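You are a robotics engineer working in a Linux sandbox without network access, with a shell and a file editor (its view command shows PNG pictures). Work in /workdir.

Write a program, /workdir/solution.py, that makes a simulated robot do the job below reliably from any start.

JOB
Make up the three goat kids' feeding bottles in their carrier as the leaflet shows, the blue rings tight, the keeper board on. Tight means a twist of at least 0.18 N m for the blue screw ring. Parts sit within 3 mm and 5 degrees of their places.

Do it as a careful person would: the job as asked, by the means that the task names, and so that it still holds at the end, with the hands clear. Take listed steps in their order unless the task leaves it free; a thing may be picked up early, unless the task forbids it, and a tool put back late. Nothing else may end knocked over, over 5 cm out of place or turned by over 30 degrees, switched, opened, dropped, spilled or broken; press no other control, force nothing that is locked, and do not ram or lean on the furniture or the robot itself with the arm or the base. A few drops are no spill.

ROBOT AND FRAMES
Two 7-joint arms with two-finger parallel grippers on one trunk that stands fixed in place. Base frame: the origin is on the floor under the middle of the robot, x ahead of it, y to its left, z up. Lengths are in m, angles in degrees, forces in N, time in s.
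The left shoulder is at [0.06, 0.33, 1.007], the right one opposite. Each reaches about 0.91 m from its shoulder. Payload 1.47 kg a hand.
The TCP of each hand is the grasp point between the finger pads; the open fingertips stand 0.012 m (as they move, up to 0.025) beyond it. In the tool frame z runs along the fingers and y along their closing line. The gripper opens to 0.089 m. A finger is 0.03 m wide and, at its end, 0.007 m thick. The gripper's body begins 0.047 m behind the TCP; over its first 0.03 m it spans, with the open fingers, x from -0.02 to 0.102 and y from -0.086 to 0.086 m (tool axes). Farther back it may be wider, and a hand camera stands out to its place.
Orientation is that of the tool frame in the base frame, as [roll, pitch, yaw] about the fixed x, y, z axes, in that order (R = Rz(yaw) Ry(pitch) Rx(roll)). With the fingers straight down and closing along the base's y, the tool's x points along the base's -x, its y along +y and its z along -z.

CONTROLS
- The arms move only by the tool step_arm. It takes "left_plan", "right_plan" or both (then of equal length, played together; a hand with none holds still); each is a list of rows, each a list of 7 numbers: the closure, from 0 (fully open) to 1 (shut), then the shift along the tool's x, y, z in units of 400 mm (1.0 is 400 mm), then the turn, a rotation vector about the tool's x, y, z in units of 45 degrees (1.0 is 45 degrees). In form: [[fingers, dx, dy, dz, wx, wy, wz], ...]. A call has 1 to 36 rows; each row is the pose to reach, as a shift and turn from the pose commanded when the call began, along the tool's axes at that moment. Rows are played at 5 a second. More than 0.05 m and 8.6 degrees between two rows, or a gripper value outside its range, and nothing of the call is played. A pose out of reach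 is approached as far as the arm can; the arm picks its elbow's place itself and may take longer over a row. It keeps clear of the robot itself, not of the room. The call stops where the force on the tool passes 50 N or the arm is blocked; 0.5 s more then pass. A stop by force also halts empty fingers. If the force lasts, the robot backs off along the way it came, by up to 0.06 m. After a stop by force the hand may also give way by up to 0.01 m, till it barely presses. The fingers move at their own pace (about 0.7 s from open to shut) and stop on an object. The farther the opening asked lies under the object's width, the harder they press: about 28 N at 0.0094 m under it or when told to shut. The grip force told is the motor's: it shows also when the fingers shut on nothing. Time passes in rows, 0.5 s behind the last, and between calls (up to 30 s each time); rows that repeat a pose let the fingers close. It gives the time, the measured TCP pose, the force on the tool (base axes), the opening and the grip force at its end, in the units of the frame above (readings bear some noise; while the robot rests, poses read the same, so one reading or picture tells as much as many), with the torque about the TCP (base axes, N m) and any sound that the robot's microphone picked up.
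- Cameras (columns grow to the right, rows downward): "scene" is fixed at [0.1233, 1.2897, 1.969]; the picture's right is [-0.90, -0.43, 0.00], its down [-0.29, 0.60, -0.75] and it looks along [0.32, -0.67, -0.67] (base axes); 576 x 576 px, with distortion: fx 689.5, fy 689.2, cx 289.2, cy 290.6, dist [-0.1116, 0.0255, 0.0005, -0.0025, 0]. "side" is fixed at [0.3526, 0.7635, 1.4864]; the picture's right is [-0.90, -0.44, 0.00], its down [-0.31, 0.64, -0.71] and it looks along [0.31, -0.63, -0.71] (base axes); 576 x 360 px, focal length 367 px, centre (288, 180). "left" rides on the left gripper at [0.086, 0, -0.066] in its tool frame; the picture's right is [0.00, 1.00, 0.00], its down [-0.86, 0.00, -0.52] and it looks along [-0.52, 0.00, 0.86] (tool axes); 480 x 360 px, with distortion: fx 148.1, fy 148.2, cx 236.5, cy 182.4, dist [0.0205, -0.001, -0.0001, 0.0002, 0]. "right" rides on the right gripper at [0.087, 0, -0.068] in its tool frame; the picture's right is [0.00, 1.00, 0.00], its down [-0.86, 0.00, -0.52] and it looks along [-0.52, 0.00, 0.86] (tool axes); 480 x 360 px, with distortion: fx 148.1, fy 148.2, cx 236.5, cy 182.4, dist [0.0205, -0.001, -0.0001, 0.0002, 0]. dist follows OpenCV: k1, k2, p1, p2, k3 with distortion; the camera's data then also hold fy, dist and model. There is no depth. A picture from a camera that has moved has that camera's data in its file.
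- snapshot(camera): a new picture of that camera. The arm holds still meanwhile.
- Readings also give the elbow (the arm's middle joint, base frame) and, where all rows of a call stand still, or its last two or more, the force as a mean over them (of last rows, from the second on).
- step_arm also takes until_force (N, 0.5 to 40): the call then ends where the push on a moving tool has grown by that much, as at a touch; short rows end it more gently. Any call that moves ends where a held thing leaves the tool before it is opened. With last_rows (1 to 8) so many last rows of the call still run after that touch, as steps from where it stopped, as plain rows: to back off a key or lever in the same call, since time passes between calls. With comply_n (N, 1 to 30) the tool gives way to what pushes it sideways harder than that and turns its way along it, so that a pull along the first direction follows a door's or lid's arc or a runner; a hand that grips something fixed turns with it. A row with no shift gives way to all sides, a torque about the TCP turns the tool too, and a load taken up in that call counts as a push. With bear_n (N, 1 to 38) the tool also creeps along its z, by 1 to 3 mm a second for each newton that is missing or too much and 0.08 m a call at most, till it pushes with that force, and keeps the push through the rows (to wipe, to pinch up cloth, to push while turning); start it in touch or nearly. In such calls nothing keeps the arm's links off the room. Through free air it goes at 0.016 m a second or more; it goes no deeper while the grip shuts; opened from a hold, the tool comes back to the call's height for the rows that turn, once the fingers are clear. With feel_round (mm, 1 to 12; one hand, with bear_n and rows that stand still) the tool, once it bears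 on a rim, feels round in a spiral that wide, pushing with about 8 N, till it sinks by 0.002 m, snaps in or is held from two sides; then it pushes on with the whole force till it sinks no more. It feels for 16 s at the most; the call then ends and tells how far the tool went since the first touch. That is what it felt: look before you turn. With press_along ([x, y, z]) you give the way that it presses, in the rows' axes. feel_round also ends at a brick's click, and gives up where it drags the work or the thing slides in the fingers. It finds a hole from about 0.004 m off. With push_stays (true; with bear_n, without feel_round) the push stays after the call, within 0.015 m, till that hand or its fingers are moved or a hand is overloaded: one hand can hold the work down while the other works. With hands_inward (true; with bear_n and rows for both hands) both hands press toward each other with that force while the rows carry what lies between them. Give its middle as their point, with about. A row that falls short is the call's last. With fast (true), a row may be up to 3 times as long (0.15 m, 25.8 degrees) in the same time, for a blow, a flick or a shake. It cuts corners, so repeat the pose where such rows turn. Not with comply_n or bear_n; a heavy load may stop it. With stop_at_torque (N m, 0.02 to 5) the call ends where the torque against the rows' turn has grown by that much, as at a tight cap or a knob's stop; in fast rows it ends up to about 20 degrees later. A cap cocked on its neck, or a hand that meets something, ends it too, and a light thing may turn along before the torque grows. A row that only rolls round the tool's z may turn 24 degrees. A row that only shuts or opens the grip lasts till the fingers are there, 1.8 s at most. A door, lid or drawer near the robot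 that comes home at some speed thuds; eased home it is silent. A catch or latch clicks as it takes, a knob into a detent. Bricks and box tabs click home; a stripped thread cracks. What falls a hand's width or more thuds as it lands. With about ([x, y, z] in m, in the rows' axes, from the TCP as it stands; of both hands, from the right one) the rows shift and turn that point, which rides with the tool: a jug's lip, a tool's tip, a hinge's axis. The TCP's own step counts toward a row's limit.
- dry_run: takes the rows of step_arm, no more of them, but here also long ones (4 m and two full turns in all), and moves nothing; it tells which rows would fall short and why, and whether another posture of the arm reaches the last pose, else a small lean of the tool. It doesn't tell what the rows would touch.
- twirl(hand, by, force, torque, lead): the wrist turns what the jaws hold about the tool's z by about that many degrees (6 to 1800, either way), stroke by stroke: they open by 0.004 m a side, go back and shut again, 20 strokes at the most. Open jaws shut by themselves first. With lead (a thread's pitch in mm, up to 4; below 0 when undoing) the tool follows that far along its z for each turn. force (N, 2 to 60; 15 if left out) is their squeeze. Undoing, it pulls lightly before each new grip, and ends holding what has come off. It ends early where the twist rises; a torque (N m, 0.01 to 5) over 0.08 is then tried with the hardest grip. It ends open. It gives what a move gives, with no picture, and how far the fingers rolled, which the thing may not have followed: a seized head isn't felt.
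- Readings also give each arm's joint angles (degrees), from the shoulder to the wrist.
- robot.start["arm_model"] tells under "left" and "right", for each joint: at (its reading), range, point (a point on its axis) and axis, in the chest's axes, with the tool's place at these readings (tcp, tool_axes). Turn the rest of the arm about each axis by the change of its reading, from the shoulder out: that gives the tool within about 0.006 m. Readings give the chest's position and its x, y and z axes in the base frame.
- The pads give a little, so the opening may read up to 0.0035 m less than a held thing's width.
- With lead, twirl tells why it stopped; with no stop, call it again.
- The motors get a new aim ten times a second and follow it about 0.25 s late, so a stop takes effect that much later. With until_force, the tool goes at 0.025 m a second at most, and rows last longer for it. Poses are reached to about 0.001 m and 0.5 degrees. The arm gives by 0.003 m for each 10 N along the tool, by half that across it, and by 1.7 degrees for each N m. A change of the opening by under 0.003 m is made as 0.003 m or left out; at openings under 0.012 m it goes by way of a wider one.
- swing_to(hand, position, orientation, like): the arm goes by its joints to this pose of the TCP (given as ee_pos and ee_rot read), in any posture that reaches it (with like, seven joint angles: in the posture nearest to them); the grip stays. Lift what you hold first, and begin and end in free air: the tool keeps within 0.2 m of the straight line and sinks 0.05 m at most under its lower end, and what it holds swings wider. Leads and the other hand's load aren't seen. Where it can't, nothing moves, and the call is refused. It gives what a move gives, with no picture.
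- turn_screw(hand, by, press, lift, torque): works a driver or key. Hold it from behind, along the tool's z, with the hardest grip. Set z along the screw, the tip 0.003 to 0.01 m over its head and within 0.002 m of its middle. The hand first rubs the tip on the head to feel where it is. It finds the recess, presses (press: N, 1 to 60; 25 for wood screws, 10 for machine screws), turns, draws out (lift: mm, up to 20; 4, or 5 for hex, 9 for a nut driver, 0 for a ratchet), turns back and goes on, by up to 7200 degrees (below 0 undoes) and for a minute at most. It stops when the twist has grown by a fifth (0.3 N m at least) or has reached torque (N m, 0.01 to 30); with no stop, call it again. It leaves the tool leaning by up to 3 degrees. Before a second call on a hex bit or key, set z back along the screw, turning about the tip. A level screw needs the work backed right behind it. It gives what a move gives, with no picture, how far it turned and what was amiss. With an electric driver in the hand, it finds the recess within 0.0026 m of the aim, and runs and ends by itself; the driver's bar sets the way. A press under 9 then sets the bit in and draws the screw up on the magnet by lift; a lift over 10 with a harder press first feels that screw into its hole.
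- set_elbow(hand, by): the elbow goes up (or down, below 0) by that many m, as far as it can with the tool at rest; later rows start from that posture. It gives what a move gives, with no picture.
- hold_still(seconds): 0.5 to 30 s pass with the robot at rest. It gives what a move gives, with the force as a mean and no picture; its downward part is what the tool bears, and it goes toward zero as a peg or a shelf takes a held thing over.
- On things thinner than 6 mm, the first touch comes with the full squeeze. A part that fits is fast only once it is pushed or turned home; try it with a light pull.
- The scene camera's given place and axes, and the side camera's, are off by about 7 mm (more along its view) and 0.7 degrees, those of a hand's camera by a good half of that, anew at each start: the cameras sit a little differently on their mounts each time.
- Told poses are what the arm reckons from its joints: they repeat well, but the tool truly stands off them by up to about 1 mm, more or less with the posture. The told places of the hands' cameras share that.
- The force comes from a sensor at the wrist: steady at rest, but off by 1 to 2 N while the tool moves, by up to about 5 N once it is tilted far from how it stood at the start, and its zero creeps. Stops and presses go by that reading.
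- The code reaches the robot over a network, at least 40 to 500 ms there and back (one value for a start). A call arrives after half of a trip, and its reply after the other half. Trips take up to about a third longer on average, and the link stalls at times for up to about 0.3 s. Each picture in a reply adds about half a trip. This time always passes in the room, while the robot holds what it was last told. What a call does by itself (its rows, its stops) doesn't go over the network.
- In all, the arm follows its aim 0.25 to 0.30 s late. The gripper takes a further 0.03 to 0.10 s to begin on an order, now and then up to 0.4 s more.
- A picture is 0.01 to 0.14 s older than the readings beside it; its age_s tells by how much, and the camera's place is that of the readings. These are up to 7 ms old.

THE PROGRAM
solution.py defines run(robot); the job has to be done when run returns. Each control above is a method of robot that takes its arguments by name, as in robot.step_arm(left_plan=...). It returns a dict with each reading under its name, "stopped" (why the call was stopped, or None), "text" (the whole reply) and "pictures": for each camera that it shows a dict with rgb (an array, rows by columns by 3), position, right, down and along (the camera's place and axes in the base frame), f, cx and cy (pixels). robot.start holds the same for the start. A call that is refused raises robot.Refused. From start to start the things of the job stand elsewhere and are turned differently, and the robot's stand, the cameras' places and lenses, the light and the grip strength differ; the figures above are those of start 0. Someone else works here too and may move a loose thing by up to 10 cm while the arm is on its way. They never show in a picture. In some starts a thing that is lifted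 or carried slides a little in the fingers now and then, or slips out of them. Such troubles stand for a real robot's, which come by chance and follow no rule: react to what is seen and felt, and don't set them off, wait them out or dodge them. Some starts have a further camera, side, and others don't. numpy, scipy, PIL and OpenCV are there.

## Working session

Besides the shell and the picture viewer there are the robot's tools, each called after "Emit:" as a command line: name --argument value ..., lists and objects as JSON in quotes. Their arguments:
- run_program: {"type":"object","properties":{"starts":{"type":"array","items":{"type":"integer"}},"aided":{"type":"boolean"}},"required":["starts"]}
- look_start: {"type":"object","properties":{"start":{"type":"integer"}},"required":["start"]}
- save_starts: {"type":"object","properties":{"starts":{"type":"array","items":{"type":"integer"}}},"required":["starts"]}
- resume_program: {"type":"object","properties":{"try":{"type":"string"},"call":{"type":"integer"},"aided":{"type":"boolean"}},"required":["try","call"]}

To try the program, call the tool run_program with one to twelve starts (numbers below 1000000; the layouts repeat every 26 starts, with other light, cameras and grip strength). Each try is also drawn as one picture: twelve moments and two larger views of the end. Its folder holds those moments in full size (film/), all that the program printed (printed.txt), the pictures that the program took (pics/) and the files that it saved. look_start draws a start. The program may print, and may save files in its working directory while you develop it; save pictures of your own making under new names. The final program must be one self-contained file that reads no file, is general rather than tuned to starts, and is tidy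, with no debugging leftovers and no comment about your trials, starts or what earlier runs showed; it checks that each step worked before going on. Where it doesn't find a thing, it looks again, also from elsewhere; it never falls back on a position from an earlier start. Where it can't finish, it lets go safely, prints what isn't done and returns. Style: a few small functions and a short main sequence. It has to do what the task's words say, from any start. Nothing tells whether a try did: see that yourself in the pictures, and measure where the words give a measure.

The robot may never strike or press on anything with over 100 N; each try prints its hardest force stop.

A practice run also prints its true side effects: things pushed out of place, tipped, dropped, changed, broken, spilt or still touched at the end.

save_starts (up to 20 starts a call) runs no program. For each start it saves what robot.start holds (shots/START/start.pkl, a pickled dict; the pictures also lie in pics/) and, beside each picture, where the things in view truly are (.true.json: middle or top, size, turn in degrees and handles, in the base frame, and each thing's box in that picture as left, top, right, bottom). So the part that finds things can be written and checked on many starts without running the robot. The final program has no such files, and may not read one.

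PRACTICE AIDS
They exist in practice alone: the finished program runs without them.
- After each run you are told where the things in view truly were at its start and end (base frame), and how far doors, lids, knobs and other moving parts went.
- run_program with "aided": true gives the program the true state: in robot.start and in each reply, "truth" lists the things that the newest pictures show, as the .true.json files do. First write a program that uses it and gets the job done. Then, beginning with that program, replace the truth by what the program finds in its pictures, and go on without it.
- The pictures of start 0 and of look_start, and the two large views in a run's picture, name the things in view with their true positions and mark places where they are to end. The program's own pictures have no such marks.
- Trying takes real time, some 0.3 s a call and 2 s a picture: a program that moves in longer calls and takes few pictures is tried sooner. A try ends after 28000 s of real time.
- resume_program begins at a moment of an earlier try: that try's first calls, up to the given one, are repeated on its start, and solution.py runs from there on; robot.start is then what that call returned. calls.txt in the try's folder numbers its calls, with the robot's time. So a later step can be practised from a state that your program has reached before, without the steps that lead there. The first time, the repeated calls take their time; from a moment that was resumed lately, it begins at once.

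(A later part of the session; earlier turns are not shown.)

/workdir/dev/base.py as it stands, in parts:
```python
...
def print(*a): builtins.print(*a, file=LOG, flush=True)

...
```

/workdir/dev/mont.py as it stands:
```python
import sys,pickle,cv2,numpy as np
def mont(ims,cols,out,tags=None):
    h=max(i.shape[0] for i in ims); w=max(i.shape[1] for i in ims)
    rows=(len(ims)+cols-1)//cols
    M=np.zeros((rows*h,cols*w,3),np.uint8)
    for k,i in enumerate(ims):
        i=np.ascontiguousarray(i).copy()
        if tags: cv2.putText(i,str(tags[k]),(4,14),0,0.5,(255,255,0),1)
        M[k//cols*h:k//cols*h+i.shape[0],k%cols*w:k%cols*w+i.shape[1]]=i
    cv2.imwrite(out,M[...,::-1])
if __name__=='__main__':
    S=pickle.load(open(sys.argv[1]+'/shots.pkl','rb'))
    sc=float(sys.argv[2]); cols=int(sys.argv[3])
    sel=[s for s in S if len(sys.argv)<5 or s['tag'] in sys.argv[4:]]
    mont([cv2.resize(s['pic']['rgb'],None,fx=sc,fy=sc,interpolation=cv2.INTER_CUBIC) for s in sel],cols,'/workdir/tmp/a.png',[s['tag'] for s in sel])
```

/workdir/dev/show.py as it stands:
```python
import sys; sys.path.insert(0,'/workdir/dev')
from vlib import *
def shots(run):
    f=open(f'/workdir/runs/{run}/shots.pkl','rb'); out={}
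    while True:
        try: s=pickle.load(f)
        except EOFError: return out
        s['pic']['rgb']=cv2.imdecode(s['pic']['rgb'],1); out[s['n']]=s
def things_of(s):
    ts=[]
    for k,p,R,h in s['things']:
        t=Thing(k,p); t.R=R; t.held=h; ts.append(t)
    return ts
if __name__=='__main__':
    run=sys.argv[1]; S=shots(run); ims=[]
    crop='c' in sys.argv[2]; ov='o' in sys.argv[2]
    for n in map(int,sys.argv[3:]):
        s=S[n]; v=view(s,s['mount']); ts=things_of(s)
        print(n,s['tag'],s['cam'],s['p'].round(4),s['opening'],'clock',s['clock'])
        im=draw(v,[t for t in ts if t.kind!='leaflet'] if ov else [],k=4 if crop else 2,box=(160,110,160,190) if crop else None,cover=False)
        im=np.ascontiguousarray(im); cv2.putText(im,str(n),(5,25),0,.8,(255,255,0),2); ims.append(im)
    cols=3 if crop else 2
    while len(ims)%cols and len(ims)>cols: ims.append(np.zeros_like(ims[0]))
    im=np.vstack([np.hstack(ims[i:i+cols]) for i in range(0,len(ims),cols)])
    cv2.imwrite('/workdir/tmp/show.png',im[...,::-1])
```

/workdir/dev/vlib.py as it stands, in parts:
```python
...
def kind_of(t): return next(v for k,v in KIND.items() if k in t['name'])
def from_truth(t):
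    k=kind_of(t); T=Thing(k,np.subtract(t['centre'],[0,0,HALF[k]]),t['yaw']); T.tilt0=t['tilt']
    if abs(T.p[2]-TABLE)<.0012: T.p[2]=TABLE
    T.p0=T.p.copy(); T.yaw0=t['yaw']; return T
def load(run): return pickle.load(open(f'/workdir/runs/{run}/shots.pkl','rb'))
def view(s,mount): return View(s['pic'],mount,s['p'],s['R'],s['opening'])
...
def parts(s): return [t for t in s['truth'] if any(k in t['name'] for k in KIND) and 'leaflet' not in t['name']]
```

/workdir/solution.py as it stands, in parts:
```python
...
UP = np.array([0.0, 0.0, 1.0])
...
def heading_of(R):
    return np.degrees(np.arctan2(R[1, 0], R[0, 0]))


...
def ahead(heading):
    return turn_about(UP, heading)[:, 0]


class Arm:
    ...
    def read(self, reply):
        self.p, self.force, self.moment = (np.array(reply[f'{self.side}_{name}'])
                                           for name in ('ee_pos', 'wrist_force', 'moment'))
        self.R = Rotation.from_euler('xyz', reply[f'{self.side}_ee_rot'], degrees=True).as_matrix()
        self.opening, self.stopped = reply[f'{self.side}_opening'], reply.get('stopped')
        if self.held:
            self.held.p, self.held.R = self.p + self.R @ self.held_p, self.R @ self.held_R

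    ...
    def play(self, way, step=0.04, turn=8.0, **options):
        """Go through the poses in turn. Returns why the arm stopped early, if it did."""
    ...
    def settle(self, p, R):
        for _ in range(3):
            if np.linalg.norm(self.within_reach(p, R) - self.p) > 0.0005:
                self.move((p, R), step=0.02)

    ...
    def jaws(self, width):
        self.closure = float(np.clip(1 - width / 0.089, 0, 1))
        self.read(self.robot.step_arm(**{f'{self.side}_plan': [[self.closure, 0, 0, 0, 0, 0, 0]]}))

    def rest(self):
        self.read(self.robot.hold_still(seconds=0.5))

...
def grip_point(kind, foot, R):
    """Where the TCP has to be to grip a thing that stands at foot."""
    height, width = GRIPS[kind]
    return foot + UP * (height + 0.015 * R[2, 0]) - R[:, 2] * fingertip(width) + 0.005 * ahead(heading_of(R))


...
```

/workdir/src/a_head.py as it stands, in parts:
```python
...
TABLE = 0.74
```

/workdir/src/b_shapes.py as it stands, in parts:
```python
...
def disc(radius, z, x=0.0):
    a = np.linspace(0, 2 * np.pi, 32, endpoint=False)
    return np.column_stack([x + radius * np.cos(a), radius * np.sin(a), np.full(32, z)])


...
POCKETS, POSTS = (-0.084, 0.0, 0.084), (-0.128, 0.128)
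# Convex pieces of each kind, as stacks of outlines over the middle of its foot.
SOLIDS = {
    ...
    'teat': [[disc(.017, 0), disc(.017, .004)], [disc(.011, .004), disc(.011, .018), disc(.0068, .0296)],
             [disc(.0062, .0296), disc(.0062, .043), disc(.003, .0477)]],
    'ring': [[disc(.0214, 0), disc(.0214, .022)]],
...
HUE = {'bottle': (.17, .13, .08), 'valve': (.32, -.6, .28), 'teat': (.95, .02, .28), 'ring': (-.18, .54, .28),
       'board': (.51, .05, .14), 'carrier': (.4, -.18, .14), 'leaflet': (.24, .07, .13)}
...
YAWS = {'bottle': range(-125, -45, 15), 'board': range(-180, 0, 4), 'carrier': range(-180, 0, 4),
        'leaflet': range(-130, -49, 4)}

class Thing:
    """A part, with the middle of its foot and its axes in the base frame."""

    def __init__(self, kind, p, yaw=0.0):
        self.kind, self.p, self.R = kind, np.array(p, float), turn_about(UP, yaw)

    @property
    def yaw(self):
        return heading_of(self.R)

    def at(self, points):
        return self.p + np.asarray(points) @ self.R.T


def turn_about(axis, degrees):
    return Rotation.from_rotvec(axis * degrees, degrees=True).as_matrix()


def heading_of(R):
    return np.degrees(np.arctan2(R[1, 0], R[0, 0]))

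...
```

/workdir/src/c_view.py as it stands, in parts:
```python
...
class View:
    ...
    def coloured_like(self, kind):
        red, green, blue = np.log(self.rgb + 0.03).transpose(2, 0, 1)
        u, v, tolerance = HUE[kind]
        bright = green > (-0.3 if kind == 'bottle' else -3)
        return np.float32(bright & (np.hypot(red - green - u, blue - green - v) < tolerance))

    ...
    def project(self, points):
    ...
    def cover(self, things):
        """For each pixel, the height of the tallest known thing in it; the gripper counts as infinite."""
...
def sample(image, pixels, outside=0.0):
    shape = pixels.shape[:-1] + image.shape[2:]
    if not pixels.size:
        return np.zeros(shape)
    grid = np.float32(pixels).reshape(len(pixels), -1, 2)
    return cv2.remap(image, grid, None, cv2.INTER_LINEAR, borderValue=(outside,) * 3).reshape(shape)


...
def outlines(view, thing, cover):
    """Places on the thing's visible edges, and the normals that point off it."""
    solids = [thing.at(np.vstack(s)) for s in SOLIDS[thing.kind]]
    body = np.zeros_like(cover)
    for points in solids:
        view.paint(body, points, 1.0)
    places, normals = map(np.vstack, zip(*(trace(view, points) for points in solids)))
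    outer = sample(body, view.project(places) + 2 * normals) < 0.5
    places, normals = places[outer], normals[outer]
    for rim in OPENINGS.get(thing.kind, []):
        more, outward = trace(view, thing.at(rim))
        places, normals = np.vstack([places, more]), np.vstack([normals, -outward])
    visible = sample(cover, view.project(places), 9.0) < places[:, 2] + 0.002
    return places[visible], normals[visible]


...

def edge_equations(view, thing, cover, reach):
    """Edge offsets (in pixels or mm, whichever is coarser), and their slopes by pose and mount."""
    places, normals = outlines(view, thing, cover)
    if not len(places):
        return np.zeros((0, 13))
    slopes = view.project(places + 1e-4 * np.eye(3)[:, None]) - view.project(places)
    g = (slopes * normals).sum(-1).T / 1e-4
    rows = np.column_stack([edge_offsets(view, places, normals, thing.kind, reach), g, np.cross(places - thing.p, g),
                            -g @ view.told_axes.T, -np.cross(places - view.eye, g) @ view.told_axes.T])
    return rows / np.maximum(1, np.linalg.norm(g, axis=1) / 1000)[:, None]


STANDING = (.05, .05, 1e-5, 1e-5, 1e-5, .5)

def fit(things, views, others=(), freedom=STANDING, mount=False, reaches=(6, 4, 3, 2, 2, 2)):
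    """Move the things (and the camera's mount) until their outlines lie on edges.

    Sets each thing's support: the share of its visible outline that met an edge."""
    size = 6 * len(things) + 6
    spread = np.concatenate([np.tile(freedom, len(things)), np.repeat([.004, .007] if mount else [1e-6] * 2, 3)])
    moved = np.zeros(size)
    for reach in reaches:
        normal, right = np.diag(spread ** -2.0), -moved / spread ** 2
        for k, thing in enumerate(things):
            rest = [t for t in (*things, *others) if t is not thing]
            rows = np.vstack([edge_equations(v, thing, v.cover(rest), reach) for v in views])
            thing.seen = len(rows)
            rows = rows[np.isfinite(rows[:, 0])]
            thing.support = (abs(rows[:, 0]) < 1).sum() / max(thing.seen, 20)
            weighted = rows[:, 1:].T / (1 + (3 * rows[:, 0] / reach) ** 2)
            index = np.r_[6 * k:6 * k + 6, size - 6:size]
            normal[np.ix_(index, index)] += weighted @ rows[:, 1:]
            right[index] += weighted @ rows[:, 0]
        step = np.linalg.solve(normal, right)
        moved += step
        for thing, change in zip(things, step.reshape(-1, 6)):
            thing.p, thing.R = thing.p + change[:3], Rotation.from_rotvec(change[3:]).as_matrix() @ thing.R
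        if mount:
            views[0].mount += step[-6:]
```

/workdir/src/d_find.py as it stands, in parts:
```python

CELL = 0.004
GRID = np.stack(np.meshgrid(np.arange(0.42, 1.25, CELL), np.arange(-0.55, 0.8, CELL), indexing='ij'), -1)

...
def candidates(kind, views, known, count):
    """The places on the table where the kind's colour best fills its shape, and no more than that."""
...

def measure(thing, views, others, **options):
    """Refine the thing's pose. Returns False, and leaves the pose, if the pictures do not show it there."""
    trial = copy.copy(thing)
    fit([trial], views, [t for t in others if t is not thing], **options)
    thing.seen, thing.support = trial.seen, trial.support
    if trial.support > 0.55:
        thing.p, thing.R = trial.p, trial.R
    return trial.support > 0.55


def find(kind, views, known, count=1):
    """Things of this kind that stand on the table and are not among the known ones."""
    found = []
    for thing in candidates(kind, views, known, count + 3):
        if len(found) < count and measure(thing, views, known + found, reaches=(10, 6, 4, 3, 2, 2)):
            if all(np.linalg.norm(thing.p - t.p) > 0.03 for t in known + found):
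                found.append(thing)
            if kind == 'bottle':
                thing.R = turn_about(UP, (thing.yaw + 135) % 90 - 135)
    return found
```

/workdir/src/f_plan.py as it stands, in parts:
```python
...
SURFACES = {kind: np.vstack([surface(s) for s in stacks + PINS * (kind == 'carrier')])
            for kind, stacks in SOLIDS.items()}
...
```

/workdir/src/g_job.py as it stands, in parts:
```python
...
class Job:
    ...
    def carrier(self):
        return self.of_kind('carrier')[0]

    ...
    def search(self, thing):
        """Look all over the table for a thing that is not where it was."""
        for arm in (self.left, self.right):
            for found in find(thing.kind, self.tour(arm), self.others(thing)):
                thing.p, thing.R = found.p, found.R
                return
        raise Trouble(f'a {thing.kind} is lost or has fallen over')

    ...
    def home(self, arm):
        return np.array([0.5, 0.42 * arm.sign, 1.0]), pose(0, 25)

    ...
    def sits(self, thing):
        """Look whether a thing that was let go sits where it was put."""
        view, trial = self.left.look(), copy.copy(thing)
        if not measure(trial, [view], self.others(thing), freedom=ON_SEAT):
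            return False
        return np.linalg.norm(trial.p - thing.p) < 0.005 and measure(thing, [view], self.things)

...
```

```bash
cd /workdir && cat $(ls -d runs/* | tail -1)/log.txt | cut -c1-170
```

```text
start z 0.9391 open 0.0096 grip 27.8 [0.746, 0.054, 0.912] 1
loosened None z 0.9389 open 0.0108 grip 5.2 [0.747, 0.054, 0.899] 1
opened z 0.9389 open 0.0196 grip 0.0 [0.747, 0.054, 0.899] 0
dz 0.000 ask 0.0095 up False False z 0.9462 open 0.0136 grip 9.8 [0.747, 0.053, 0.919] 1
    short [(np.float64(-0.3), False), (np.float64(-0.2), True), (np.float64(-0.4), True)] z 0.9263 open 0.0136 grip 10.3 [0.749, 0.055, 0.899] 0
dz 0.000 ask 0.0085 up False False z 0.9467 open 0.0132 grip 14.0 [0.749, 0.053, 0.919] 0
    short [(np.float64(-0.5), False), (np.float64(-0.4), False), (np.float64(-0.6), False)] z 0.9261 open 0.0132 grip 12.8 [0.749, 0.054, 0.899] 0
dz 0.000 ask 0.0075 up False False z 0.9464 open 0.0132 grip 17.2 [0.749, 0.053, 0.919] 0
    short [(np.float64(-0.2), False), (np.float64(0.2), False), (np.float64(-0.1), True)] z 0.9266 open 0.0132 grip 16.9 [0.75, 0.054, 0.899] 0
dz 0.000 ask 0.0065 up False False z 0.9472 open 0.0132 grip 17.9 [0.749, 0.052, 0.919] 1
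    short [(np.float64(-0.3), True), (np.float64(0.1), True), (np.float64(0.1), False)] z 0.9268 open 0.0132 grip 17.9 [0.75, 0.054, 0.899] 0
dz -0.018 ask 0.0190 up False False z 0.9291 open 0.022 grip 8.4 [0.748, 0.052, 0.919] 0
    short [(np.float64(-0.3), False), (np.float64(-0.1), False), (np.float64(-0.7), False)] z 0.9080 open 0.022 grip 8.0 [0.75, 0.055, 0.899] 0
dz -0.018 ask 0.0180 up False False z 0.9286 open 0.022 grip 10.3 [0.748, 0.052, 0.919] 0
    short [(np.float64(-0.5), True), (np.float64(-0.5), False), (np.float64(-0.8), False)] z 0.9078 open 0.022 grip 10.6 [0.749, 0.054, 0.899] 0
dz -0.018 ask 0.0170 up False False z 0.9287 open 0.022 grip 13.3 [0.749, 0.053, 0.919] 0
    short [(np.float64(-0.6), False), (np.float64(-0.4), False), (np.float64(-0.4), False)] z 0.9083 open 0.022 grip 13.7 [0.75, 0.054, 0.899] 0
```

```bash
cd /workdir && cat > dev/x2.py <<'EOF'

def run(robot):
    a = Arm(robot, 'left'); a.closure = 1
    out = open('log.txt', 'w')
    def true(word):
        return min([u for u in robot.snapshot(camera='left')['truth'] if word in u['name']], key=lambda u: np.hypot(*(np.array(u['centre'][:2]) - a.p[:2])))
    R = a.R.copy(); a.jaws(.02)
    seat = np.array([*true('feeding')['centre'][:2], .875]); print(seat, file=out)
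    for off in (.0015, .002, .0025, .003, .004, .005):
        for d in (0, 90, 180):
            t = true('teat')
            if t['tilt'] > 5 or t['centre'][2] > .902: return
            foot = np.array([*t['centre'][:2], .875]); p = grip_point('teat', foot, R)
            a.jaws(.024); a.settle(p, R); a.jaws(0); a.play([(p + UP * .02, R)] * 2)
            q = a.p + seat + off * ahead(heading_of(R) + d) - true('teat')['centre']; q[2] = p[2]
            a.settle(q + UP * .02, R); t0 = true('teat'); s = a.play([(q + UP * .009, R)], until_force=4); short = a.p[2] - p[2]
            a.jaws(.0175); a.rest(); t = true('teat')
            print('off %.1f dir %d open %s above' % (off * 1000, d, a.opening), np.round((t0['centre'] - seat)[:2] * 1000), 'short %.1f' % (short * 1000), bool(s), '->', np.round((t['centre'] - seat) * 1000), t['tilt'], file=out, flush=True)
EOF
cat src/[a-f]*.py dev/x2.py > solution.py; cat runs/016*/log.txt | grep -B0 -A1 "  sits" | grep -v "^--" | python3 -c "
import sys,re,numpy as np,collections
L=sys.stdin.read().split('\n'); D=collections.defaultdict(list)
for a,b in zip(L,L[1:]):
    m=re.search(r'sits \w+ \w+ \[(.*?)\] tilt ([\d.]+) s([\d.]+)',a); k=re.search(r'(bottle|valve|teat|ring|board)',b)
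    if m and k: D[k[1]].append([*map(float,m[1].split()),float(m[2]),float(m[3])])
np.set_printoptions(precision=1,suppress=True)
for k,v in D.items(): v=np.array(v); print(k,len(v),'mean',v.mean(0),'min',v.min(0),'max',v.max(0),'minsup %.2f'%v[:,4].min())
"; grep -E "aim|take" runs/016_start24/log.txt | head -6 | cut -c1-180; cat runs/016*/log.txt | grep -o "held [a-z]*.*MISS.*" | sed -E 's/held ([a-z]+).*MISS \[(.*)\]/\1 \2/' | awk '{r=sqrt($2*$2+$3*$3); n[$1]++; s[$1]+=r; if(r>m[$1])m[$1]=r} END{for(k in n) print k,n[k],s[k]/n[k],m[k]}'
```

```text
bottle 24 mean [-0.7  0.5  1.4  0.9  1. ] min [-1.6 -1.7  0.5  0.1  0.9] max [0.3 1.7 2.5 1.5 1. ] minsup 0.95
valve 24 mean [-0.4  0.1 -1.2  0.3  1. ] min [-0.7 -0.  -1.9  0.   1. ] max [-0.2  0.3 -0.5  0.9  1. ] minsup 1.00
teat 25 mean [ 0.3 -0.   1.6  1.   0.9] min [-0.5 -0.5 -1.4  0.1  0.8] max [1.  0.3 5.7 3.1 1. ] minsup 0.83
ring 24 mean [ 0.2 -0.   1.1  1.7  1. ] min [-0.8 -0.3 -1.8  0.8  0.8] max [0.8 0.2 2.6 3.  1. ] minsup 0.80
board 8 mean [-0.1  0.5  0.8  0.4  1. ] min [-0.1  0.   0.3  0.1  0.9] max [0.  0.9 1.1 0.7 1. ] minsup 0.95
  60.9 take #11 left True bottle [0.548 0.39  0.76 ] h-53 l15 open 0.0347 q[-35,6,24,126,17,43,-76] s0.99/151
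  64.3  aim #12 held bottle e[-1.2 0.2 0.0] tilt0 y0.3 s0.99/151 | target carrier e[-0.1 -0.3 0.5] tilt0 y0.3 s0.97/227 | MISS [1.2 -0.5]
  90.9 take #15 left True bottle [0.805 0.309 0.76 ] h-12 l15 open 0.0347 q[-7,52,14,58,-9,56,-7] s0.96/161
  93.7  aim #16 held bottle e[-0.8 -0.5 -0.1] tilt0 y0.2 s0.96/161 | target carrier e[-0.1 -0.0 0.5] tilt0 y0.2 s0.97/280 | MISS [0.8 0.5]
 122.9 take #19 left True bottle [0.729 0.52  0.76 ] h-44 l15 open 0.0354 q[-33,47,22,67,-2,62,-62] s0.95/149
 125.9  aim #20 held bottle e[0.4 0.1 2.2] tilt0 y0.5 s0.95/149 | target carrier e[-0.2 0.1 0.5] tilt0 y0.3 s0.98/230 | MISS [-0.6 0.0]
board 8 1.20009 1.83848
ring 29 1.16445 9.3086
teat 55 0.81498 2.06155
valve 24 0.798217 1.44222
bottle 26 0.860882 1.55563
```

Emit:
resume_program --try "016_start12" --call 148 --aided true

```text
start 12: the program ran to its end; ended at 509 s after 267 calls; force stops 0; side effects: pw teat on the floor; picture: runs/018_start12/film.png
truly, at the start (base frame, m): wooden bottle carrier middle [0.735, 0.137, 0.807], turned -81.0 degrees; square feeding bottle middle [0.618, 0.389, 0.799], turned -55.0 degrees; yellow flow valve middle [0.57, -0.011, 0.751], turned -86.0 degrees; red rubber teat middle [0.662, -0.068, 0.764], turned -111.0 degrees; square feeding bottle middle [0.574, 0.495, 0.799], turned -85.0 degrees; yellow flow valve middle [0.562, -0.111, 0.751], turned -89.0 degrees; red rubber teat middle [0.689, -0.133, 0.764], turned -93.0 degrees; square feeding bottle middle [0.715, 0.394, 0.799], turned -100.0 degrees; yellow flow valve middle [0.627, -0.131, 0.751], turned -57.0 degrees; red rubber teat middle [0.676, -0.244, 0.764], turned -87.0 degrees; dark keeper board middle [0.569, 0.175, 0.746], turned -94.0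 degrees; blue screw ring middle [0.772, -0.075, 0.751], turned 12.0 degrees; blue screw ring middle [0.891, -0.132, 0.751], turned -32.0 degrees; blue screw ring middle [0.746, -0.218, 0.751], turned 2.0 degrees
truly, at the end (base frame, m): wooden bottle carrier middle [0.735, 0.138, 0.807], turned -81.0 degrees; square feeding bottle middle [0.748, 0.056, 0.814], turned -81.0 degrees; yellow flow valve middle [0.735, 0.137, 0.876], turned -68.0 degrees; red rubber teat middle [-1.037, -0.652, 0.011], turned -51.0 degrees; square feeding bottle middle [0.735, 0.137, 0.814], turned -81.0 degrees; yellow flow valve middle [0.749, 0.056, 0.876], turned -71.0 degrees; red rubber teat middle [0.689, -0.133, 0.764], turned -93.0 degrees; square feeding bottle middle [0.721, 0.221, 0.814], turned -81.0 degrees; yellow flow valve middle [0.721, 0.221, 0.876], turned -28.0 degrees; red rubber teat middle [0.676, -0.244, 0.764], turned -87.0 degrees; dark keeper board middle [0.569, 0.175, 0.746], turned -94.0 degrees; blue screw ring middle [0.772, -0.075, 0.751], turned 12.0 degrees; blue screw ring middle [0.891, -0.132, 0.751], turned -32.0 degrees; blue screw ring middle [0.746, -0.218, 0.751], turned 2.0 degrees; bottle leaflet middle [0.976, 0.187, 0.873], turned -106.0 degrees
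```

```bash
cd /workdir && cat $(ls -d runs/* | tail -1)/log.txt | cut -c1-170
```

```text
[0.747 0.055 0.875]
off 1.5 dir 0 open 0.0176 above [ 1. -1.] short 9.4 False -> [ 1.  0. 24.] 0
off 1.5 dir 90 open 0.0172 above [0. 1.] short 8.8 False -> [ 1. -1. 24.] 0
off 1.5 dir 180 open 0.0176 above [-1.  0.] short 9.4 False -> [ 1. -1. 24.] 0
off 2.0 dir 0 open 0.0172 above [ 2. -1.] short 9.6 False -> [ 0.  0. 24.] 0
off 2.0 dir 90 open 0.0176 above [1. 2.] short 9.1 False -> [ 1. -1. 24.] 0
off 2.0 dir 180 open 0.0172 above [-3.  1.] short 8.9 False -> [ 2. -1. 24.] 0
off 2.5 dir 0 open 0.018 above [ 3. -2.] short 8.8 False -> [ 0.  0. 24.] 0
off 2.5 dir 90 open 0.0172 above [2. 3.] short 8.8 False -> [ 1. -1. 24.] 0
off 2.5 dir 180 open 0.0172 above [-2.  1.] short 11.8 True -> [ 1. -1. 24.] 0
off 3.0 dir 0 open 0.0176 above [ 2. -1.] short 8.8 False -> [ 0.  1. 24.] 0
off 3.0 dir 90 open 0.0172 above [1. 2.] short 8.8 False -> [ 0.  0. 24.] 0
off 3.0 dir 180 open 0.0176 above [-3.  1.] short 11.4 False -> [ 2.  1. 24.] 0
off 4.0 dir 0 open 0.0176 above [ 4. -1.] short 12.5 True -> [ 0.  0. 24.] 0
off 4.0 dir 90 open 0.0176 above [1. 4.] short 11.5 False -> [ 1.  1. 24.] 2
off 4.0 dir 180 open 0.0176 above [-4.  2.] short 13.1 True -> [ -58. -188. -111.] 0
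off 5.0 dir 0 open 0.018 above [ -58. -188.] short 8.9 False -> [ -58. -188. -111.] 0
off 5.0 dir 90 open 0.018 above [ -58. -188.] short 9.5 False -> [ -58. -188. -111.] 0
off 5.0 dir 180 open 0.018 above [ -58. -188.] short 9.5 False -> [ -58. -188. -111.] 0
```

```bash
cd /workdir
cat > dev/moves.py <<'EOF'
import sys; sys.path.insert(0,'/workdir/dev')
from show import *
def raw(run):
    f=open(f'{run}/shots.pkl','rb')
    while True:
        try: yield pickle.load(f)
        except EOFError: return
for run in sorted(r for p in sys.argv[1:] for r in glob.glob(f'/workdir/runs/{p}*')):
    told=[]
    for s in raw(run):
        ts=things_of(s)
        if len(ts)<14: continue
        for u in parts(s):
            T=from_truth(u)
            if T.p[2]>TABLE+.002: continue
            same=[t for t in ts if t.kind==T.kind]; m=min(same,key=lambda t:np.linalg.norm(t.p-T.p))
            if np.linalg.norm(m.p-T.p)>.018 and not any(np.linalg.norm(T.p-q)<.005 for q in told):
                told.append(T.p)
                tr=[from_truth(w) for w in parts(s) if kind_of(w)==T.kind]
                gone=[t for t in same if all(np.linalg.norm(t.p-w.p)>.01 for w in tr) and not t.held]
                if not gone: continue
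                m=min(gone,key=lambda t:np.linalg.norm(t.p-T.p))
                P=T.at(SURFACES[T.kind])[:,:2]
                d=sorted((cKDTree(t.at(SURFACES[t.kind])[:,:2]).query(P)[0].min(),t.kind) for t in ts if t is not m and t.p[2]<TABLE+.002)[0]
                print(run[14:],s['n'],s['tag'][-22:],T.kind,T.p[:2].round(3),'by',mmv:=((T.p-m.p)[:2]*1000).round(),'dyaw %.0f'%(T.yaw-m.yaw) if T.kind in YAWS else '','tilt',u['tilt'],'gap %.0f %s'%(d[0]*1000,d[1]))
EOF
python3 dev/moves.py 014 016; grep -h "held board" runs/016*/log.txt | cut -c9-150
```

```text
014_start1 42 part/fetch/try_to_take teat [ 0.675 -0.124] by [-65.  53.]  tilt 0 gap 71 ring
016_start12 54 part/fetch/try_to_take teat [ 0.541 -0.215] by [-80. -15.]  tilt 0 gap 167 ring
016_start3 13 fit_part/sits bottle [0.697 0.531] by [  4. -33.] dyaw 8 tilt 0 gap 78 bottle
016_start3 44 part/fetch/try_to_take teat [ 0.765 -0.214] by [ 20. -51.]  tilt 0 gap 99 ring
016_start7 55 part/fetch/try_to_take ring [ 0.718 -0.226] by [-33. -53.]  tilt 0 gap 153 ring
016_start7 56 part/fetch/try_to_take ring [ 0.699 -0.258] by [-19. -33.]  tilt 0 gap 188 ring
aim #88 held board e[-0.3 0.5 0.4] tilt0 y0.6 s0.95/439 | target carrier e[0.9 -0.3 0.5] tilt0 y-0.5 s0.88/48 | MISS [1.2 -0.8]
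aim #79 held board e[0.6 -0.3 0.1] tilt0 y0.0 s0.97/399 | target carrier e[1.3 0.2 0.5] tilt0 y0.1 s0.67/60 | MISS [0.7 0.5]
aim #81 held board e[0.0 -0.2 0.3] tilt0 y-0.0 s0.96/363 | target carrier e[-0.3 -1.2 0.5] tilt0 y0.2 s0.87/47 | MISS [-0.3 -1.0]
aim #77 held board e[0.4 0.5 -0.0] tilt0 y-0.2 s0.95/386 | target carrier e[1.7 -0.8 0.5] tilt0 y-0.7 s0.88/51 | MISS [1.3 -1.3]
aim #70 held board e[-0.2 1.4 0.3] tilt0 y-0.0 s0.98/392 | target carrier e[-0.0 -0.1 0.5] tilt0 y0.0 s0.89/46 | MISS [0.1 -1.5]
aim #73 held board e[-0.6 0.8 0.4] tilt0 y0.4 s0.94/402 | target carrier e[0.6 0.4 0.5] tilt0 y-0.3 s0.76/59 | MISS [1.2 -0.5]
aim #69 held board e[0.1 1.3 -0.0] tilt0 y0.5 s0.98/368 | target carrier e[-0.0 0.5 0.5] tilt0 y-0.3 s0.90/49 | MISS [-0.1 -0.8]
aim #73 held board e[-0.5 -0.6 0.1] tilt0 y-0.3 s0.95/404 | target carrier e[0.1 -0.2 0.5] tilt0 y-0.4 s0.88/52 | MISS [0.7 0.4]
```

```bash
cd /workdir && python3 - <<'EOF'
import sys; sys.path.insert(0,'/workdir/dev')
from show import *
S=shots('016_start24')
for n in range(1,13):
    s=S[n]; print(n,s['tag'][-20:],s['clock'],s['cam'],[u['centre'] for u in s['truth'] if 'carrier' in u['name']],[t.p.round(3) for t in things_of(s) if t.kind=='carrier'])
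EOF
head -1 runs/016_start24/log.txt; python3 dev/show.py 016_start24 o 70 71
```

```text
1 survey/tour 9.1 right [[0.699, 0.167, 0.807]] []
2 survey/tour 12.4 right [[0.699, 0.167, 0.807]] []
3 survey/tour 16.8 right [[0.699, 0.167, 0.807]] []
4 survey/tour 19.7 right [[0.699, 0.167, 0.807]] []
5 survey/tour 25.2 left [[0.716, 0.233, 0.807]] []
6 survey/tour 28.5 left [[0.716, 0.233, 0.807]] []
7 survey/tour 32.2 left [[0.716, 0.233, 0.807]] []
8 survey/tour 35.5 left [[0.716, 0.233, 0.807]] []
9 survey/tour 38.8 left [[0.716, 0.233, 0.807]] []
10 rt/fetch/try_to_take 50.4 left [[0.716, 0.233, 0.807]] [array([0.716, 0.233, 0.74 ])]
11 rt/fetch/try_to_take 54.1 left [[0.716, 0.233, 0.807]] [array([0.715, 0.233, 0.74 ])]
12 fit_part/put_on/aim 64.3 left [[0.716, 0.233, 0.807]] [array([0.715, 0.233, 0.74 ])]
  38.8 survey ['c0.72', 'b0.98', 'r0.89', 'r0.99', 'r0.98', 'v0.99', 'v0.95', 'v0.98', 't0.96', 't0.97', 't0.92', 'l0.88', 'b0.97', 'b0.97', 'b0.95'] mounts [('[2.1 -1.3 -4.7]', [0.29, -0.08, -0.06]), ('[-1.4 1.0 -4.4]', [-0.05, -0.15, 0.31])]
70 fit_part/put_on/aim left [0.6169 0.2267 0.9724] 0.0588 clock 798.2
71 fit_part/sits left [0.7161 0.2333 0.9262] 0.0656 clock 810.8
```

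View /workdir/tmp/show.png

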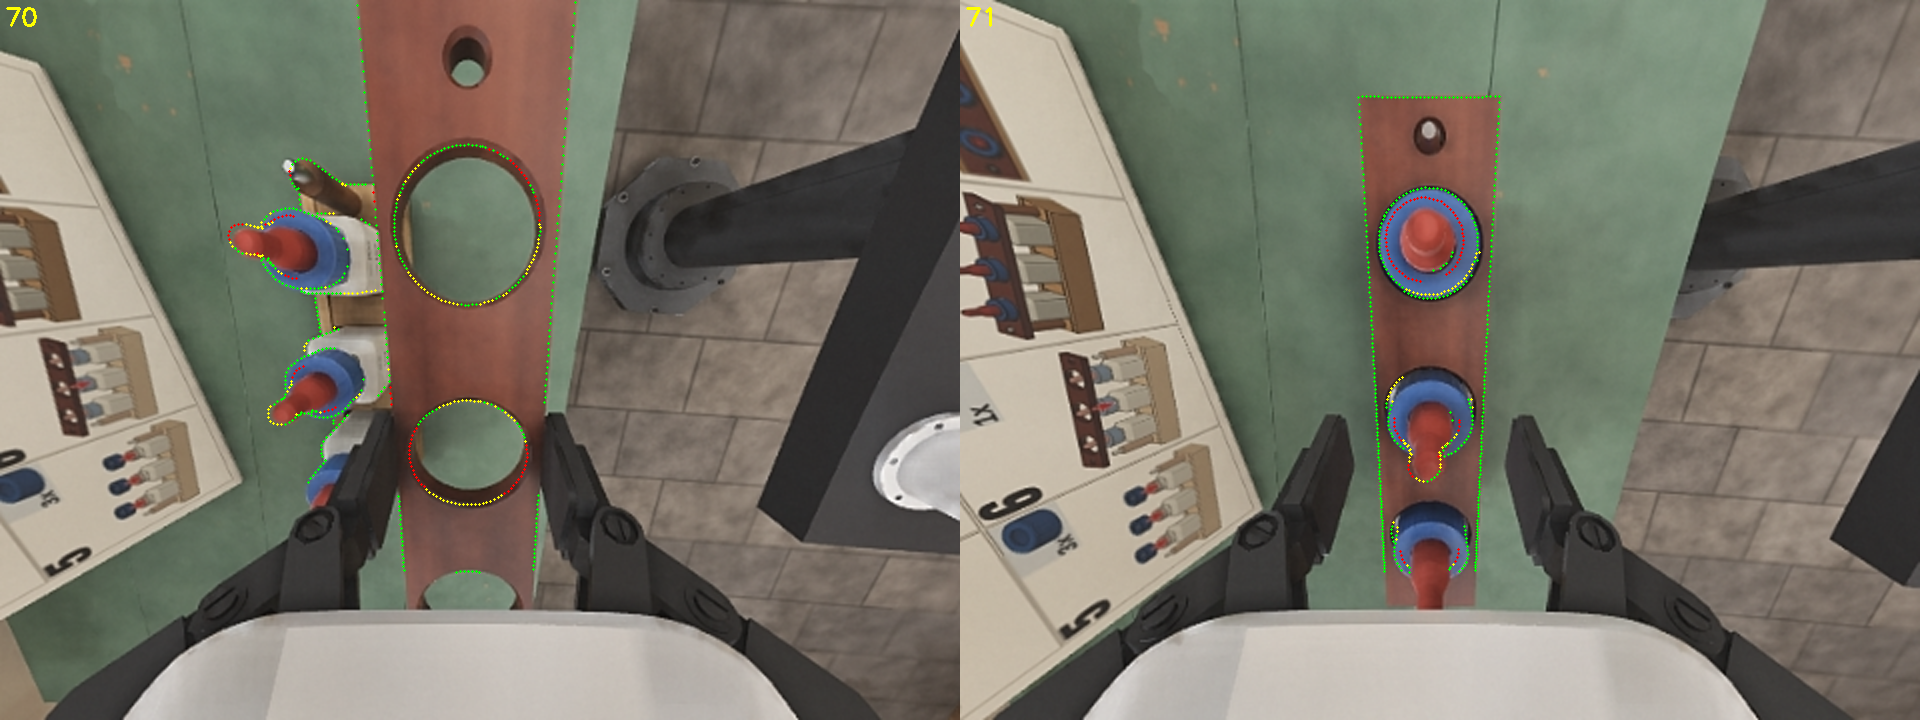

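```bash
cd /workdir && cp -r src tmp/src_016 && python3 - <<'EOF'
def sub(f, a, b):
    s=open(f).read(); assert s.count(a)==1, (f,a,s.count(a)); open(f,'w').write(s.replace(a,b))
f='src/b_shapes.py'
sub(f,'''class Thing:
    """A part, with the middle of its foot and its axes in the base frame."""

    def __init__(self, kind, p, yaw=0.0):
        self.kind, self.p, self.R = kind, np.array(p, float), turn_about(UP, yaw)
''','''class Thing:
    """A part, with the middle of its foot and its axes in the base frame.

    The carrier's load lists the parts fitted so far, each as its kind and its place along the carrier."""

    def __init__(self, kind, p, yaw=0.0, load=()):
        self.kind, self.p, self.R, self.load = kind, np.array(p, float), turn_about(UP, yaw), list(load)
''')
sub(f,'''        return self.p + np.asarray(points) @ self.R.T
''','''        return self.p + np.asarray(points) @ self.R.T

    def seated(self, kind, x):
        return Thing(kind, self.at((x, 0, SEATS[kind])), self.yaw)

    @property
    def riders(self):
        return [self.seated(*entry) for entry in self.load]
''')
sub(f,'''# Convex pieces of each kind''','''# Height of each part's foot over the carrier's when it is home.
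SEATS = {'bottle': .015, 'valve': .125, 'teat': .135, 'ring': .119, 'board': .116}
# Convex pieces of each kind''')
sub(f,"[disc(.0062, .0296), disc(.0062, .043), disc(.003, .0477)]]","[disc(.0064, .0296), disc(.0067, .042), disc(.0035, .0478)]]")
f='src/c_view.py'
sub(f,"< places[:, 2] + 0.002","< places[:, 2] + 0.001")
sub(f,"def edge_equations(view, thing, cover, reach):","def edge_equations(view, thing, cover, reach, pivot):")
sub(f,"np.cross(places - thing.p, g)","np.cross(places - pivot, g)")
sub(f,'''            rest = [t for t in (*things, *others) if t is not thing]
            rows = np.vstack([edge_equations(v, thing, v.cover(rest), reach) for v in views])
''','''            riders = thing.riders
            scene = [*things, *others, *riders]
            rows = np.vstack([edge_equations(v, part, v.cover([t for t in scene if t is not part]), reach, thing.p)
                              for v in views for part in (thing, *riders) if part is thing or part.kind in RIDE])
''')
sub(f,"STANDING = ","RIDE = ('bottle', 'ring')\nSTANDING = ")
f='src/d_find.py'
sub(f,"def find(kind, views, known, count=1):","def find(kind, views, known, count=1, load=()):")
sub(f,'''count + 3):
''','''count + 3):
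        thing.load = load
''')
EOF
cat > dev/t1.py <<'EOF'
import sys; sys.path.insert(0,'/workdir/dev')
from show import *
import vlib, collections
def scene(s):
    ts=things_of(s); car=next(t for t in ts if t.kind=='carrier')
    tc=[from_truth(u) for u in parts(s) if kind_of(u)=='carrier']
    if not tc: return None
    load=[(t.kind,min(POCKETS,key=lambda x:np.linalg.norm(car.at((x,0,0))[:2]-t.p[:2]))) for t in ts if t.p[2]>TABLE+.005 and not t.held]
    tc[0].load=load
    return tc[0],[t for t in ts if t is not car and (t.p[2]<=TABLE+.005 or t.held)]
if __name__=='__main__':
  rng=np.random.default_rng(0)
  for ride in [(),('bottle',),('bottle','ring'),('bottle','ring','teat')]:
    vlib.RIDE=ride; D=collections.defaultdict(list); t0=time.time()
    for run in ['016_start%d'%k for k in (0,1,12,16,24,3,6,7)]:
        for n,s in shots(run).items():
            if not s['tag'].endswith('aim') or not scene(s): continue
            c,rest=scene(s); k=next(t.kind for t in rest if t.held)
            if k not in('board','bottle') and n%3: continue
            c.p=c.p+[*rng.normal(0,.002,2),0]
            ok=measure(c,[view(s,s['mount'])],rest); D[k].append([ok,*(c.p-c.p0)[:2]*1000,c.yaw-c.yaw0,c.support,c.seen])
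    print(ride,'%.0fs'%(time.time()-t0))
    for k,v in D.items(): v=np.array(v,float); print('  ',k,len(v),'ok %.2f'%v[:,0].mean(),'rms',np.sqrt((v[:,1:4]**2).mean(0)).round(2),'max',abs(v[:,1:4]).max(0).round(1),'minsup %.2f'%v[:,4].min(),'seen',v[:,5].min())
EOF
python3 dev/t1.py
```

```text
() 5s
   bottle 26 ok 1.00 rms [0.62 0.7  0.26] max [1.3 1.7 0.4] minsup 0.92 seen 162.0
   valve 8 ok 1.00 rms [0.46 0.8  0.28] max [1.2 1.7 0.4] minsup 0.92 seen 174.0
   teat 22 ok 1.00 rms [0.42 0.82 0.26] max [0.8 1.7 0.4] minsup 0.87 seen 167.0
   ring 12 ok 1.00 rms [0.6  0.65 0.32] max [1.  1.3 0.5] minsup 0.90 seen 123.0
   board 8 ok 1.00 rms [0.88 0.53 0.39] max [1.6 1.2 0.7] minsup 0.83 seen 47.0
('bottle',) 8s
   bottle 26 ok 1.00 rms [0.54 0.6  0.29] max [1.2 1.4 0.4] minsup 0.92 seen 216.0
   valve 8 ok 1.00 rms [0.51 0.73 0.36] max [1.1 1.4 0.5] minsup 0.93 seen 414.0
   teat 22 ok 1.00 rms [0.46 0.74 0.3 ] max [0.9 1.5 0.5] minsup 0.91 seen 295.0
   ring 12 ok 1.00 rms [0.63 0.69 0.33] max [1.1 1.7 0.5] minsup 0.93 seen 220.0
   board 8 ok 1.00 rms [0.75 0.54 0.37] max [1.6 1.  0.7] minsup 0.92 seen 98.0
('bottle', 'ring') 9s
   bottle 26 ok 1.00 rms [0.54 0.61 0.29] max [1.3 1.4 0.5] minsup 0.92 seen 216.0
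   valve 8 ok 1.00 rms [0.5  0.73 0.36] max [1.1 1.5 0.5] minsup 0.92 seen 414.0
   teat 22 ok 1.00 rms [0.46 0.74 0.3 ] max [1.  1.4 0.5] minsup 0.91 seen 295.0
   ring 12 ok 1.00 rms [0.59 0.62 0.34] max [1.  1.6 0.5] minsup 0.93 seen 220.0
   board 8 ok 1.00 rms [0.73 0.56 0.38] max [1.6 0.9 0.7] minsup 0.89 seen 160.0
('bottle', 'ring', 'teat') 11s
   bottle 26 ok 1.00 rms [0.54 0.6  0.28] max [1.2 1.4 0.4] minsup 0.92 seen 216.0
   valve 8 ok 1.00 rms [0.51 0.73 0.36] max [1.1 1.5 0.5] minsup 0.92 seen 414.0
   teat 22 ok 1.00 rms [0.47 0.78 0.32] max [1.1 1.5 0.5] minsup 0.87 seen 312.0
   ring 12 ok 1.00 rms [0.6  0.72 0.37] max [1.1 1.9 0.5] minsup 0.89 seen 322.0
   board 8 ok 1.00 rms [0.72 0.55 0.4 ] max [1.5 0.9 0.7] minsup 0.88 seen 168.0
```

```bash
cd /workdir && python3 - <<'EOF'
def sub(f, a, b):
    s=open(f).read(); assert s.count(a)==1, (f,a,s.count(a)); open(f,'w').write(s.replace(a,b))
f='src/c_view.py'
sub(f,"RIDE = ('bottle', 'ring')\n","")
sub(f," if part is thing or part.kind in RIDE])","])")
f='src/d_find.py'
s=open(f).read(); i=s.index("def measure(")
open(f,'w').write(s[:i]+'''def measure(thing, views, others, **options):
    """A copy of the thing, moved to where the pictures show it. Its support tells how well they do."""
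    trial = copy.copy(thing)
    fit([trial], views, others, **options)
    return trial


def find(kind, views, known, count=1, load=()):
    """Things of this kind that stand on the table and are not among the known ones."""
    found = []
    for guess in candidates(kind, views, known, count + 3):
        guess.load = list(load)
        thing = measure(guess, views, known + found, reaches=(10, 6, 4, 3, 2, 2))
        if kind == 'bottle':
            thing.R = turn_about(UP, (thing.yaw + 135) % 90 - 135)
        if thing.support > FAIR and all(np.linalg.norm(thing.p - t.p) > 0.03 for t in known + found):
            found.append(thing)
        if len(found) == count:
            break
    return found


def locate(thing, views, others):
    """Update the thing's pose: near its place if it shows well there, else wherever it shows best."""
    best = measure(thing, views, others)
    if best.support < GOOD:
        best = max([best, *find(thing.kind, views, others, load=thing.load)], key=lambda t: t.support)
    if best.support > FAIR:
        thing.p, thing.R = best.p, best.R
    return best.support > FAIR


def follow(thing, views, others):
    """Update the pose of a thing at the side of the pictures, only if they show plainly that it was moved."""
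    here = measure(thing, views, others, reaches=(4, 2))
    if here.seen > 30 and here.support < 0.4:
        for found in find(thing.kind, views, others, load=thing.load):
            if found.support > GOOD and found.seen > 30:
                thing.p, thing.R = found.p, found.R
''')
sub(f,"CELL = 0.004\n","FAIR, GOOD = 0.6, 0.8\nCELL = 0.004\n")
EOF
cat > dev/t2.py <<'EOF'
import sys; sys.path.insert(0,'/workdir/dev')
from t1 import *
rng=np.random.default_rng(0); D=collections.defaultdict(list); t0=time.time()
def snap_truth(s,ts):
    tr=[from_truth(u) for u in parts(s)]
    for t in ts:
        m=[u for u in tr if u.kind==t.kind and np.linalg.norm(u.p-t.p)<.05 and not t.held]
        t.true=bool(m)
        if m: u=min(m,key=lambda u:np.linalg.norm(u.p-t.p)); t.p,t.R=u.p.copy(),u.R
for run in sys.argv[2:]:
    for n,s in shots(run).items():
        tag=s['tag'].split('/')[-1]
        if tag not in('aim','try_to_take','set_down') or not scene(s): continue
        c,rest=scene(s); snap_truth(s,rest); c.true=True; c.held=False; v=[view(s,s['mount'])]
        others=lambda t:[u for u in [c]+rest if u is not t]+(c.riders if t is not c else [])
        def shove(t):
            a=rng.uniform(0,6.28); d=rng.choice([.006,.012,.02,.04,.06,.09]); t.p=t.p+[d*np.cos(a),d*np.sin(a),0]; t.R=turn_about(UP,rng.normal(0,3))@t.R; return d
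        if sys.argv[1]=='target':
            if tag=='set_down': continue
            t=c if tag=='aim' else min([u for u in rest if u.true],key=lambda u:np.linalg.norm(u.p[:2]-s['p'][:2]))
            if tag!='aim' and np.linalg.norm(t.p[:2]-s['p'][:2])>.03: continue
            p0=t.p.copy(); d=shove(t); ok=locate(t,v,others(t)); e=np.linalg.norm(t.p-p0)
            D[t.kind].append((ok and e<.0035,ok and e>=.0035,not ok))
            if not(ok and e<.0035): print(run,n,tag,t.kind,len(t.load),d,ok,'%.0f'%(e*1000))
        elif n%2:
            for t in [c]+rest:
                if not t.true or t.kind=='leaflet': continue
                p0,R0=t.p.copy(),t.R; follow(t,v,others(t)); e=np.linalg.norm(t.p-p0); t.p,t.R=p0,R0
                if e>.004: print('false move',run,n,t.kind,'%.0f'%(e*1000))
                if n%6==1:
                    shove(t); p1=t.p.copy(); follow(t,v,others(t)); e=np.linalg.norm(t.p-p0)
                    D[t.kind].append((e<.008,e>=.008 and (t.p!=p1).any(),(t.p==p1).all() and e>=.008)); t.p,t.R=p0,R0
for k,v in D.items(): print(k,len(v),'right/wrong/missed',np.sum(v,0))
print('%.0fs'%(time.time()-t0))
EOF
(python3 dev/t2.py target 016_start{0,1,12,16,24,3,6,7} > tmp/o1.txt 2>&1 & python3 dev/t2.py side 016_start{0,1,12,3,6} > tmp/o2.txt 2>&1; wait); cat tmp/o1.txt tmp/o2.txt
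```

```text
016_start0 11 try_to_take bottle 0 0.012 False 12
016_start0 15 try_to_take bottle 0 0.06 False 60
016_start0 19 try_to_take bottle 0 0.09 False 90
016_start0 28 aim carrier 4 0.02 False 20
016_start0 32 aim carrier 5 0.012 False 12
016_start0 35 try_to_take teat 0 0.012 False 12
016_start0 42 aim carrier 7 0.012 False 12
016_start0 74 aim carrier 11 0.04 False 40
016_start0 84 aim carrier 11 0.06 False 60
016_start0 88 aim carrier 12 0.04 False 40
016_start1 11 try_to_take bottle 0 0.09 False 90
016_start1 19 try_to_take bottle 0 0.012 False 12
016_start1 24 aim carrier 3 0.06 False 60
016_start1 27 try_to_take valve 0 0.04 True 63
016_start1 32 aim carrier 5 0.09 False 90
016_start1 36 aim carrier 6 0.04 True 84
016_start1 37 aim carrier 6 0.02 False 20
016_start1 68 aim carrier 10 0.06 False 60
016_start1 79 aim carrier 12 0.09 False 90
016_start12 11 try_to_take bottle 0 0.02 False 20
016_start12 19 try_to_take bottle 0 0.06 False 60
016_start12 28 aim carrier 4 0.09 False 90
016_start12 47 aim carrier 7 0.06 True 82
016_start12 62 aim carrier 9 0.02 False 20
016_start12 77 aim carrier 11 0.04 False 40
016_start12 80 try_to_take board 0 0.09 True 85
016_start16 14 try_to_take bottle 0 0.012 False 12
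016_start16 18 try_to_take bottle 0 0.06 False 60
016_start16 36 aim carrier 5 0.06 False 60
016_start16 45 aim carrier 7 0.012 False 12
016_start16 46 aim carrier 7 0.04 False 40
016_start16 66 aim carrier 10 0.04 False 40
016_start16 76 try_to_take board 0 0.012 True 84
016_start16 77 aim carrier 12 0.04 False 40
016_start24 11 try_to_take bottle 0 0.012 False 12
016_start24 19 try_to_take bottle 0 0.02 False 20
016_start24 20 aim carrier 2 0.02 False 20
016_start24 28 aim carrier 4 0.04 False 40
016_start24 32 aim carrier 5 0.02 False 20
016_start24 42 aim carrier 7 0.09 False 90
016_start24 43 aim carrier 7 0.06 False 60
016_start3 11 try_to_take bottle 0 0.006 False 6
016_start3 15 try_to_take bottle 0 0.02 False 20
016_start3 24 aim carrier 3 0.09 False 90
016_start3 28 aim carrier 4 0.09 False 90
016_start3 42 aim carrier 7 0.09 True 84
016_start3 62 aim carrier 10 0.012 False 12
016_start3 73 aim carrier 12 0.012 False 12
016_start6 14 try_to_take bottle 0 0.09 False 90
016_start6 31 aim carrier 4 0.012 False 12
016_start6 38 try_to_take teat 0 0.06 True 71
016_start6 43 try_to_take teat 0 0.012 False 12
016_start6 57 aim carrier 10 0.09 False 90
016_start6 64 aim carrier 11 0.02 False 20
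016_start6 65 aim carrier 11 0.02 False 20
016_start6 69 aim carrier 12 0.012 False 12
016_start7 11 try_to_take bottle 0 0.09 False 90
016_start7 15 try_to_take bottle 0 0.04 True 127
016_start7 19 try_to_take bottle 0 0.09 False 90
016_start7 29 aim carrier 4 0.04 False 40
016_start7 35 try_to_take teat 0 0.09 True 95
016_start7 37 aim carrier 6 0.04 True 85
016_start7 38 aim carrier 6 0.04 False 40
016_start7 73 aim carrier 12 0.04 False 40
bottle 48 right/wrong/missed [31  1 16]
carrier 149 right/wrong/missed [109   4  36]
valve 48 right/wrong/missed [47  1  0]
teat 58 right/wrong/missed [54  2  2]
ring 89 right/wrong/missed [89  0  0]
board 16 right/wrong/missed [14  2  0]
111s
carrier 45 right/wrong/missed [18  0 27]
board 43 right/wrong/missed [24  1 18]
ring 99 right/wrong/missed [67  0 32]
valve 26 right/wrong/missed [10  0 16]
teat 56 right/wrong/missed [39  0 17]
bottle 8 right/wrong/missed [5 0 3]
49s
```

```bash
cd /workdir && cat > dev/t3.py <<'EOF'
import sys; sys.path.insert(0,'/workdir/dev')
from t1 import *
import vlib
def variant(mode):
    def colour_map(kind, views, known, z):
        places = np.dstack([GRID, np.full(GRID.shape[:2], z)])
        votes, seen = 0.03, 0.1
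        for view in views:
            pixels = view.project(places)
            free = sample(view.cover(known), pixels, 9.0) < z
            own = view.coloured_like(kind)
            parts_ = np.max([view.coloured_like(k) for k in ('bottle','valve','teat','ring')],0)
            if mode==1: free = free*(1-sample(parts_,pixels))
            if mode==2: own=np.maximum(own,parts_)
            if mode==3:
                HUE['table']=(0,0,.15); free=free*sample(np.maximum(own,view.coloured_like('table')),pixels)
            votes, seen = votes + free * sample(own, pixels), seen + free
        return np.float32(votes / seen)
    return colour_map
S=[s for run in ['016_start%d'%k for k in (0,1,12,16,24,3,6,7)] for n,s in shots(run).items() if s['tag'].endswith('aim') and n%2 and scene(s)]
for mode in (0,1,2,3):
    vlib.colour_map=variant(mode); E=[]
    for s in S:
        c,rest=scene(s); cs=candidates('carrier',[view(s,s['mount'])],rest,4)
        E.append([min([(np.linalg.norm(k.p-c.p),abs(((k.p-c.p)@c.R)[1]),abs(k.yaw-c.yaw)) for k in cs] or [(1,1,99)]),len(c.load)])
    e=np.array([x[0] for x in E]); print(mode,len(e),'pos<8mm %.2f <15 %.2f'%((e[:,0]<.008).mean(),(e[:,0]<.015).mean()),'across<8 %.2f'%(e[:,1]<.008).mean(),'yaw<4 %.2f'%(e[:,2]<4).mean(), 'none',(e[:,0]==1).sum())
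EOF
python3 dev/t3.py
```

```text
0 65 pos<8mm 0.17 <15 0.66 across<8 0.86 yaw<4 0.86 none 8
1 65 pos<8mm 0.32 <15 0.66 across<8 0.91 yaw<4 0.95 none 3
2 65 pos<8mm 0.77 <15 0.86 across<8 0.91 yaw<4 0.95 none 0
3 65 pos<8mm 0.28 <15 0.66 across<8 0.91 yaw<4 0.97 none 0
```

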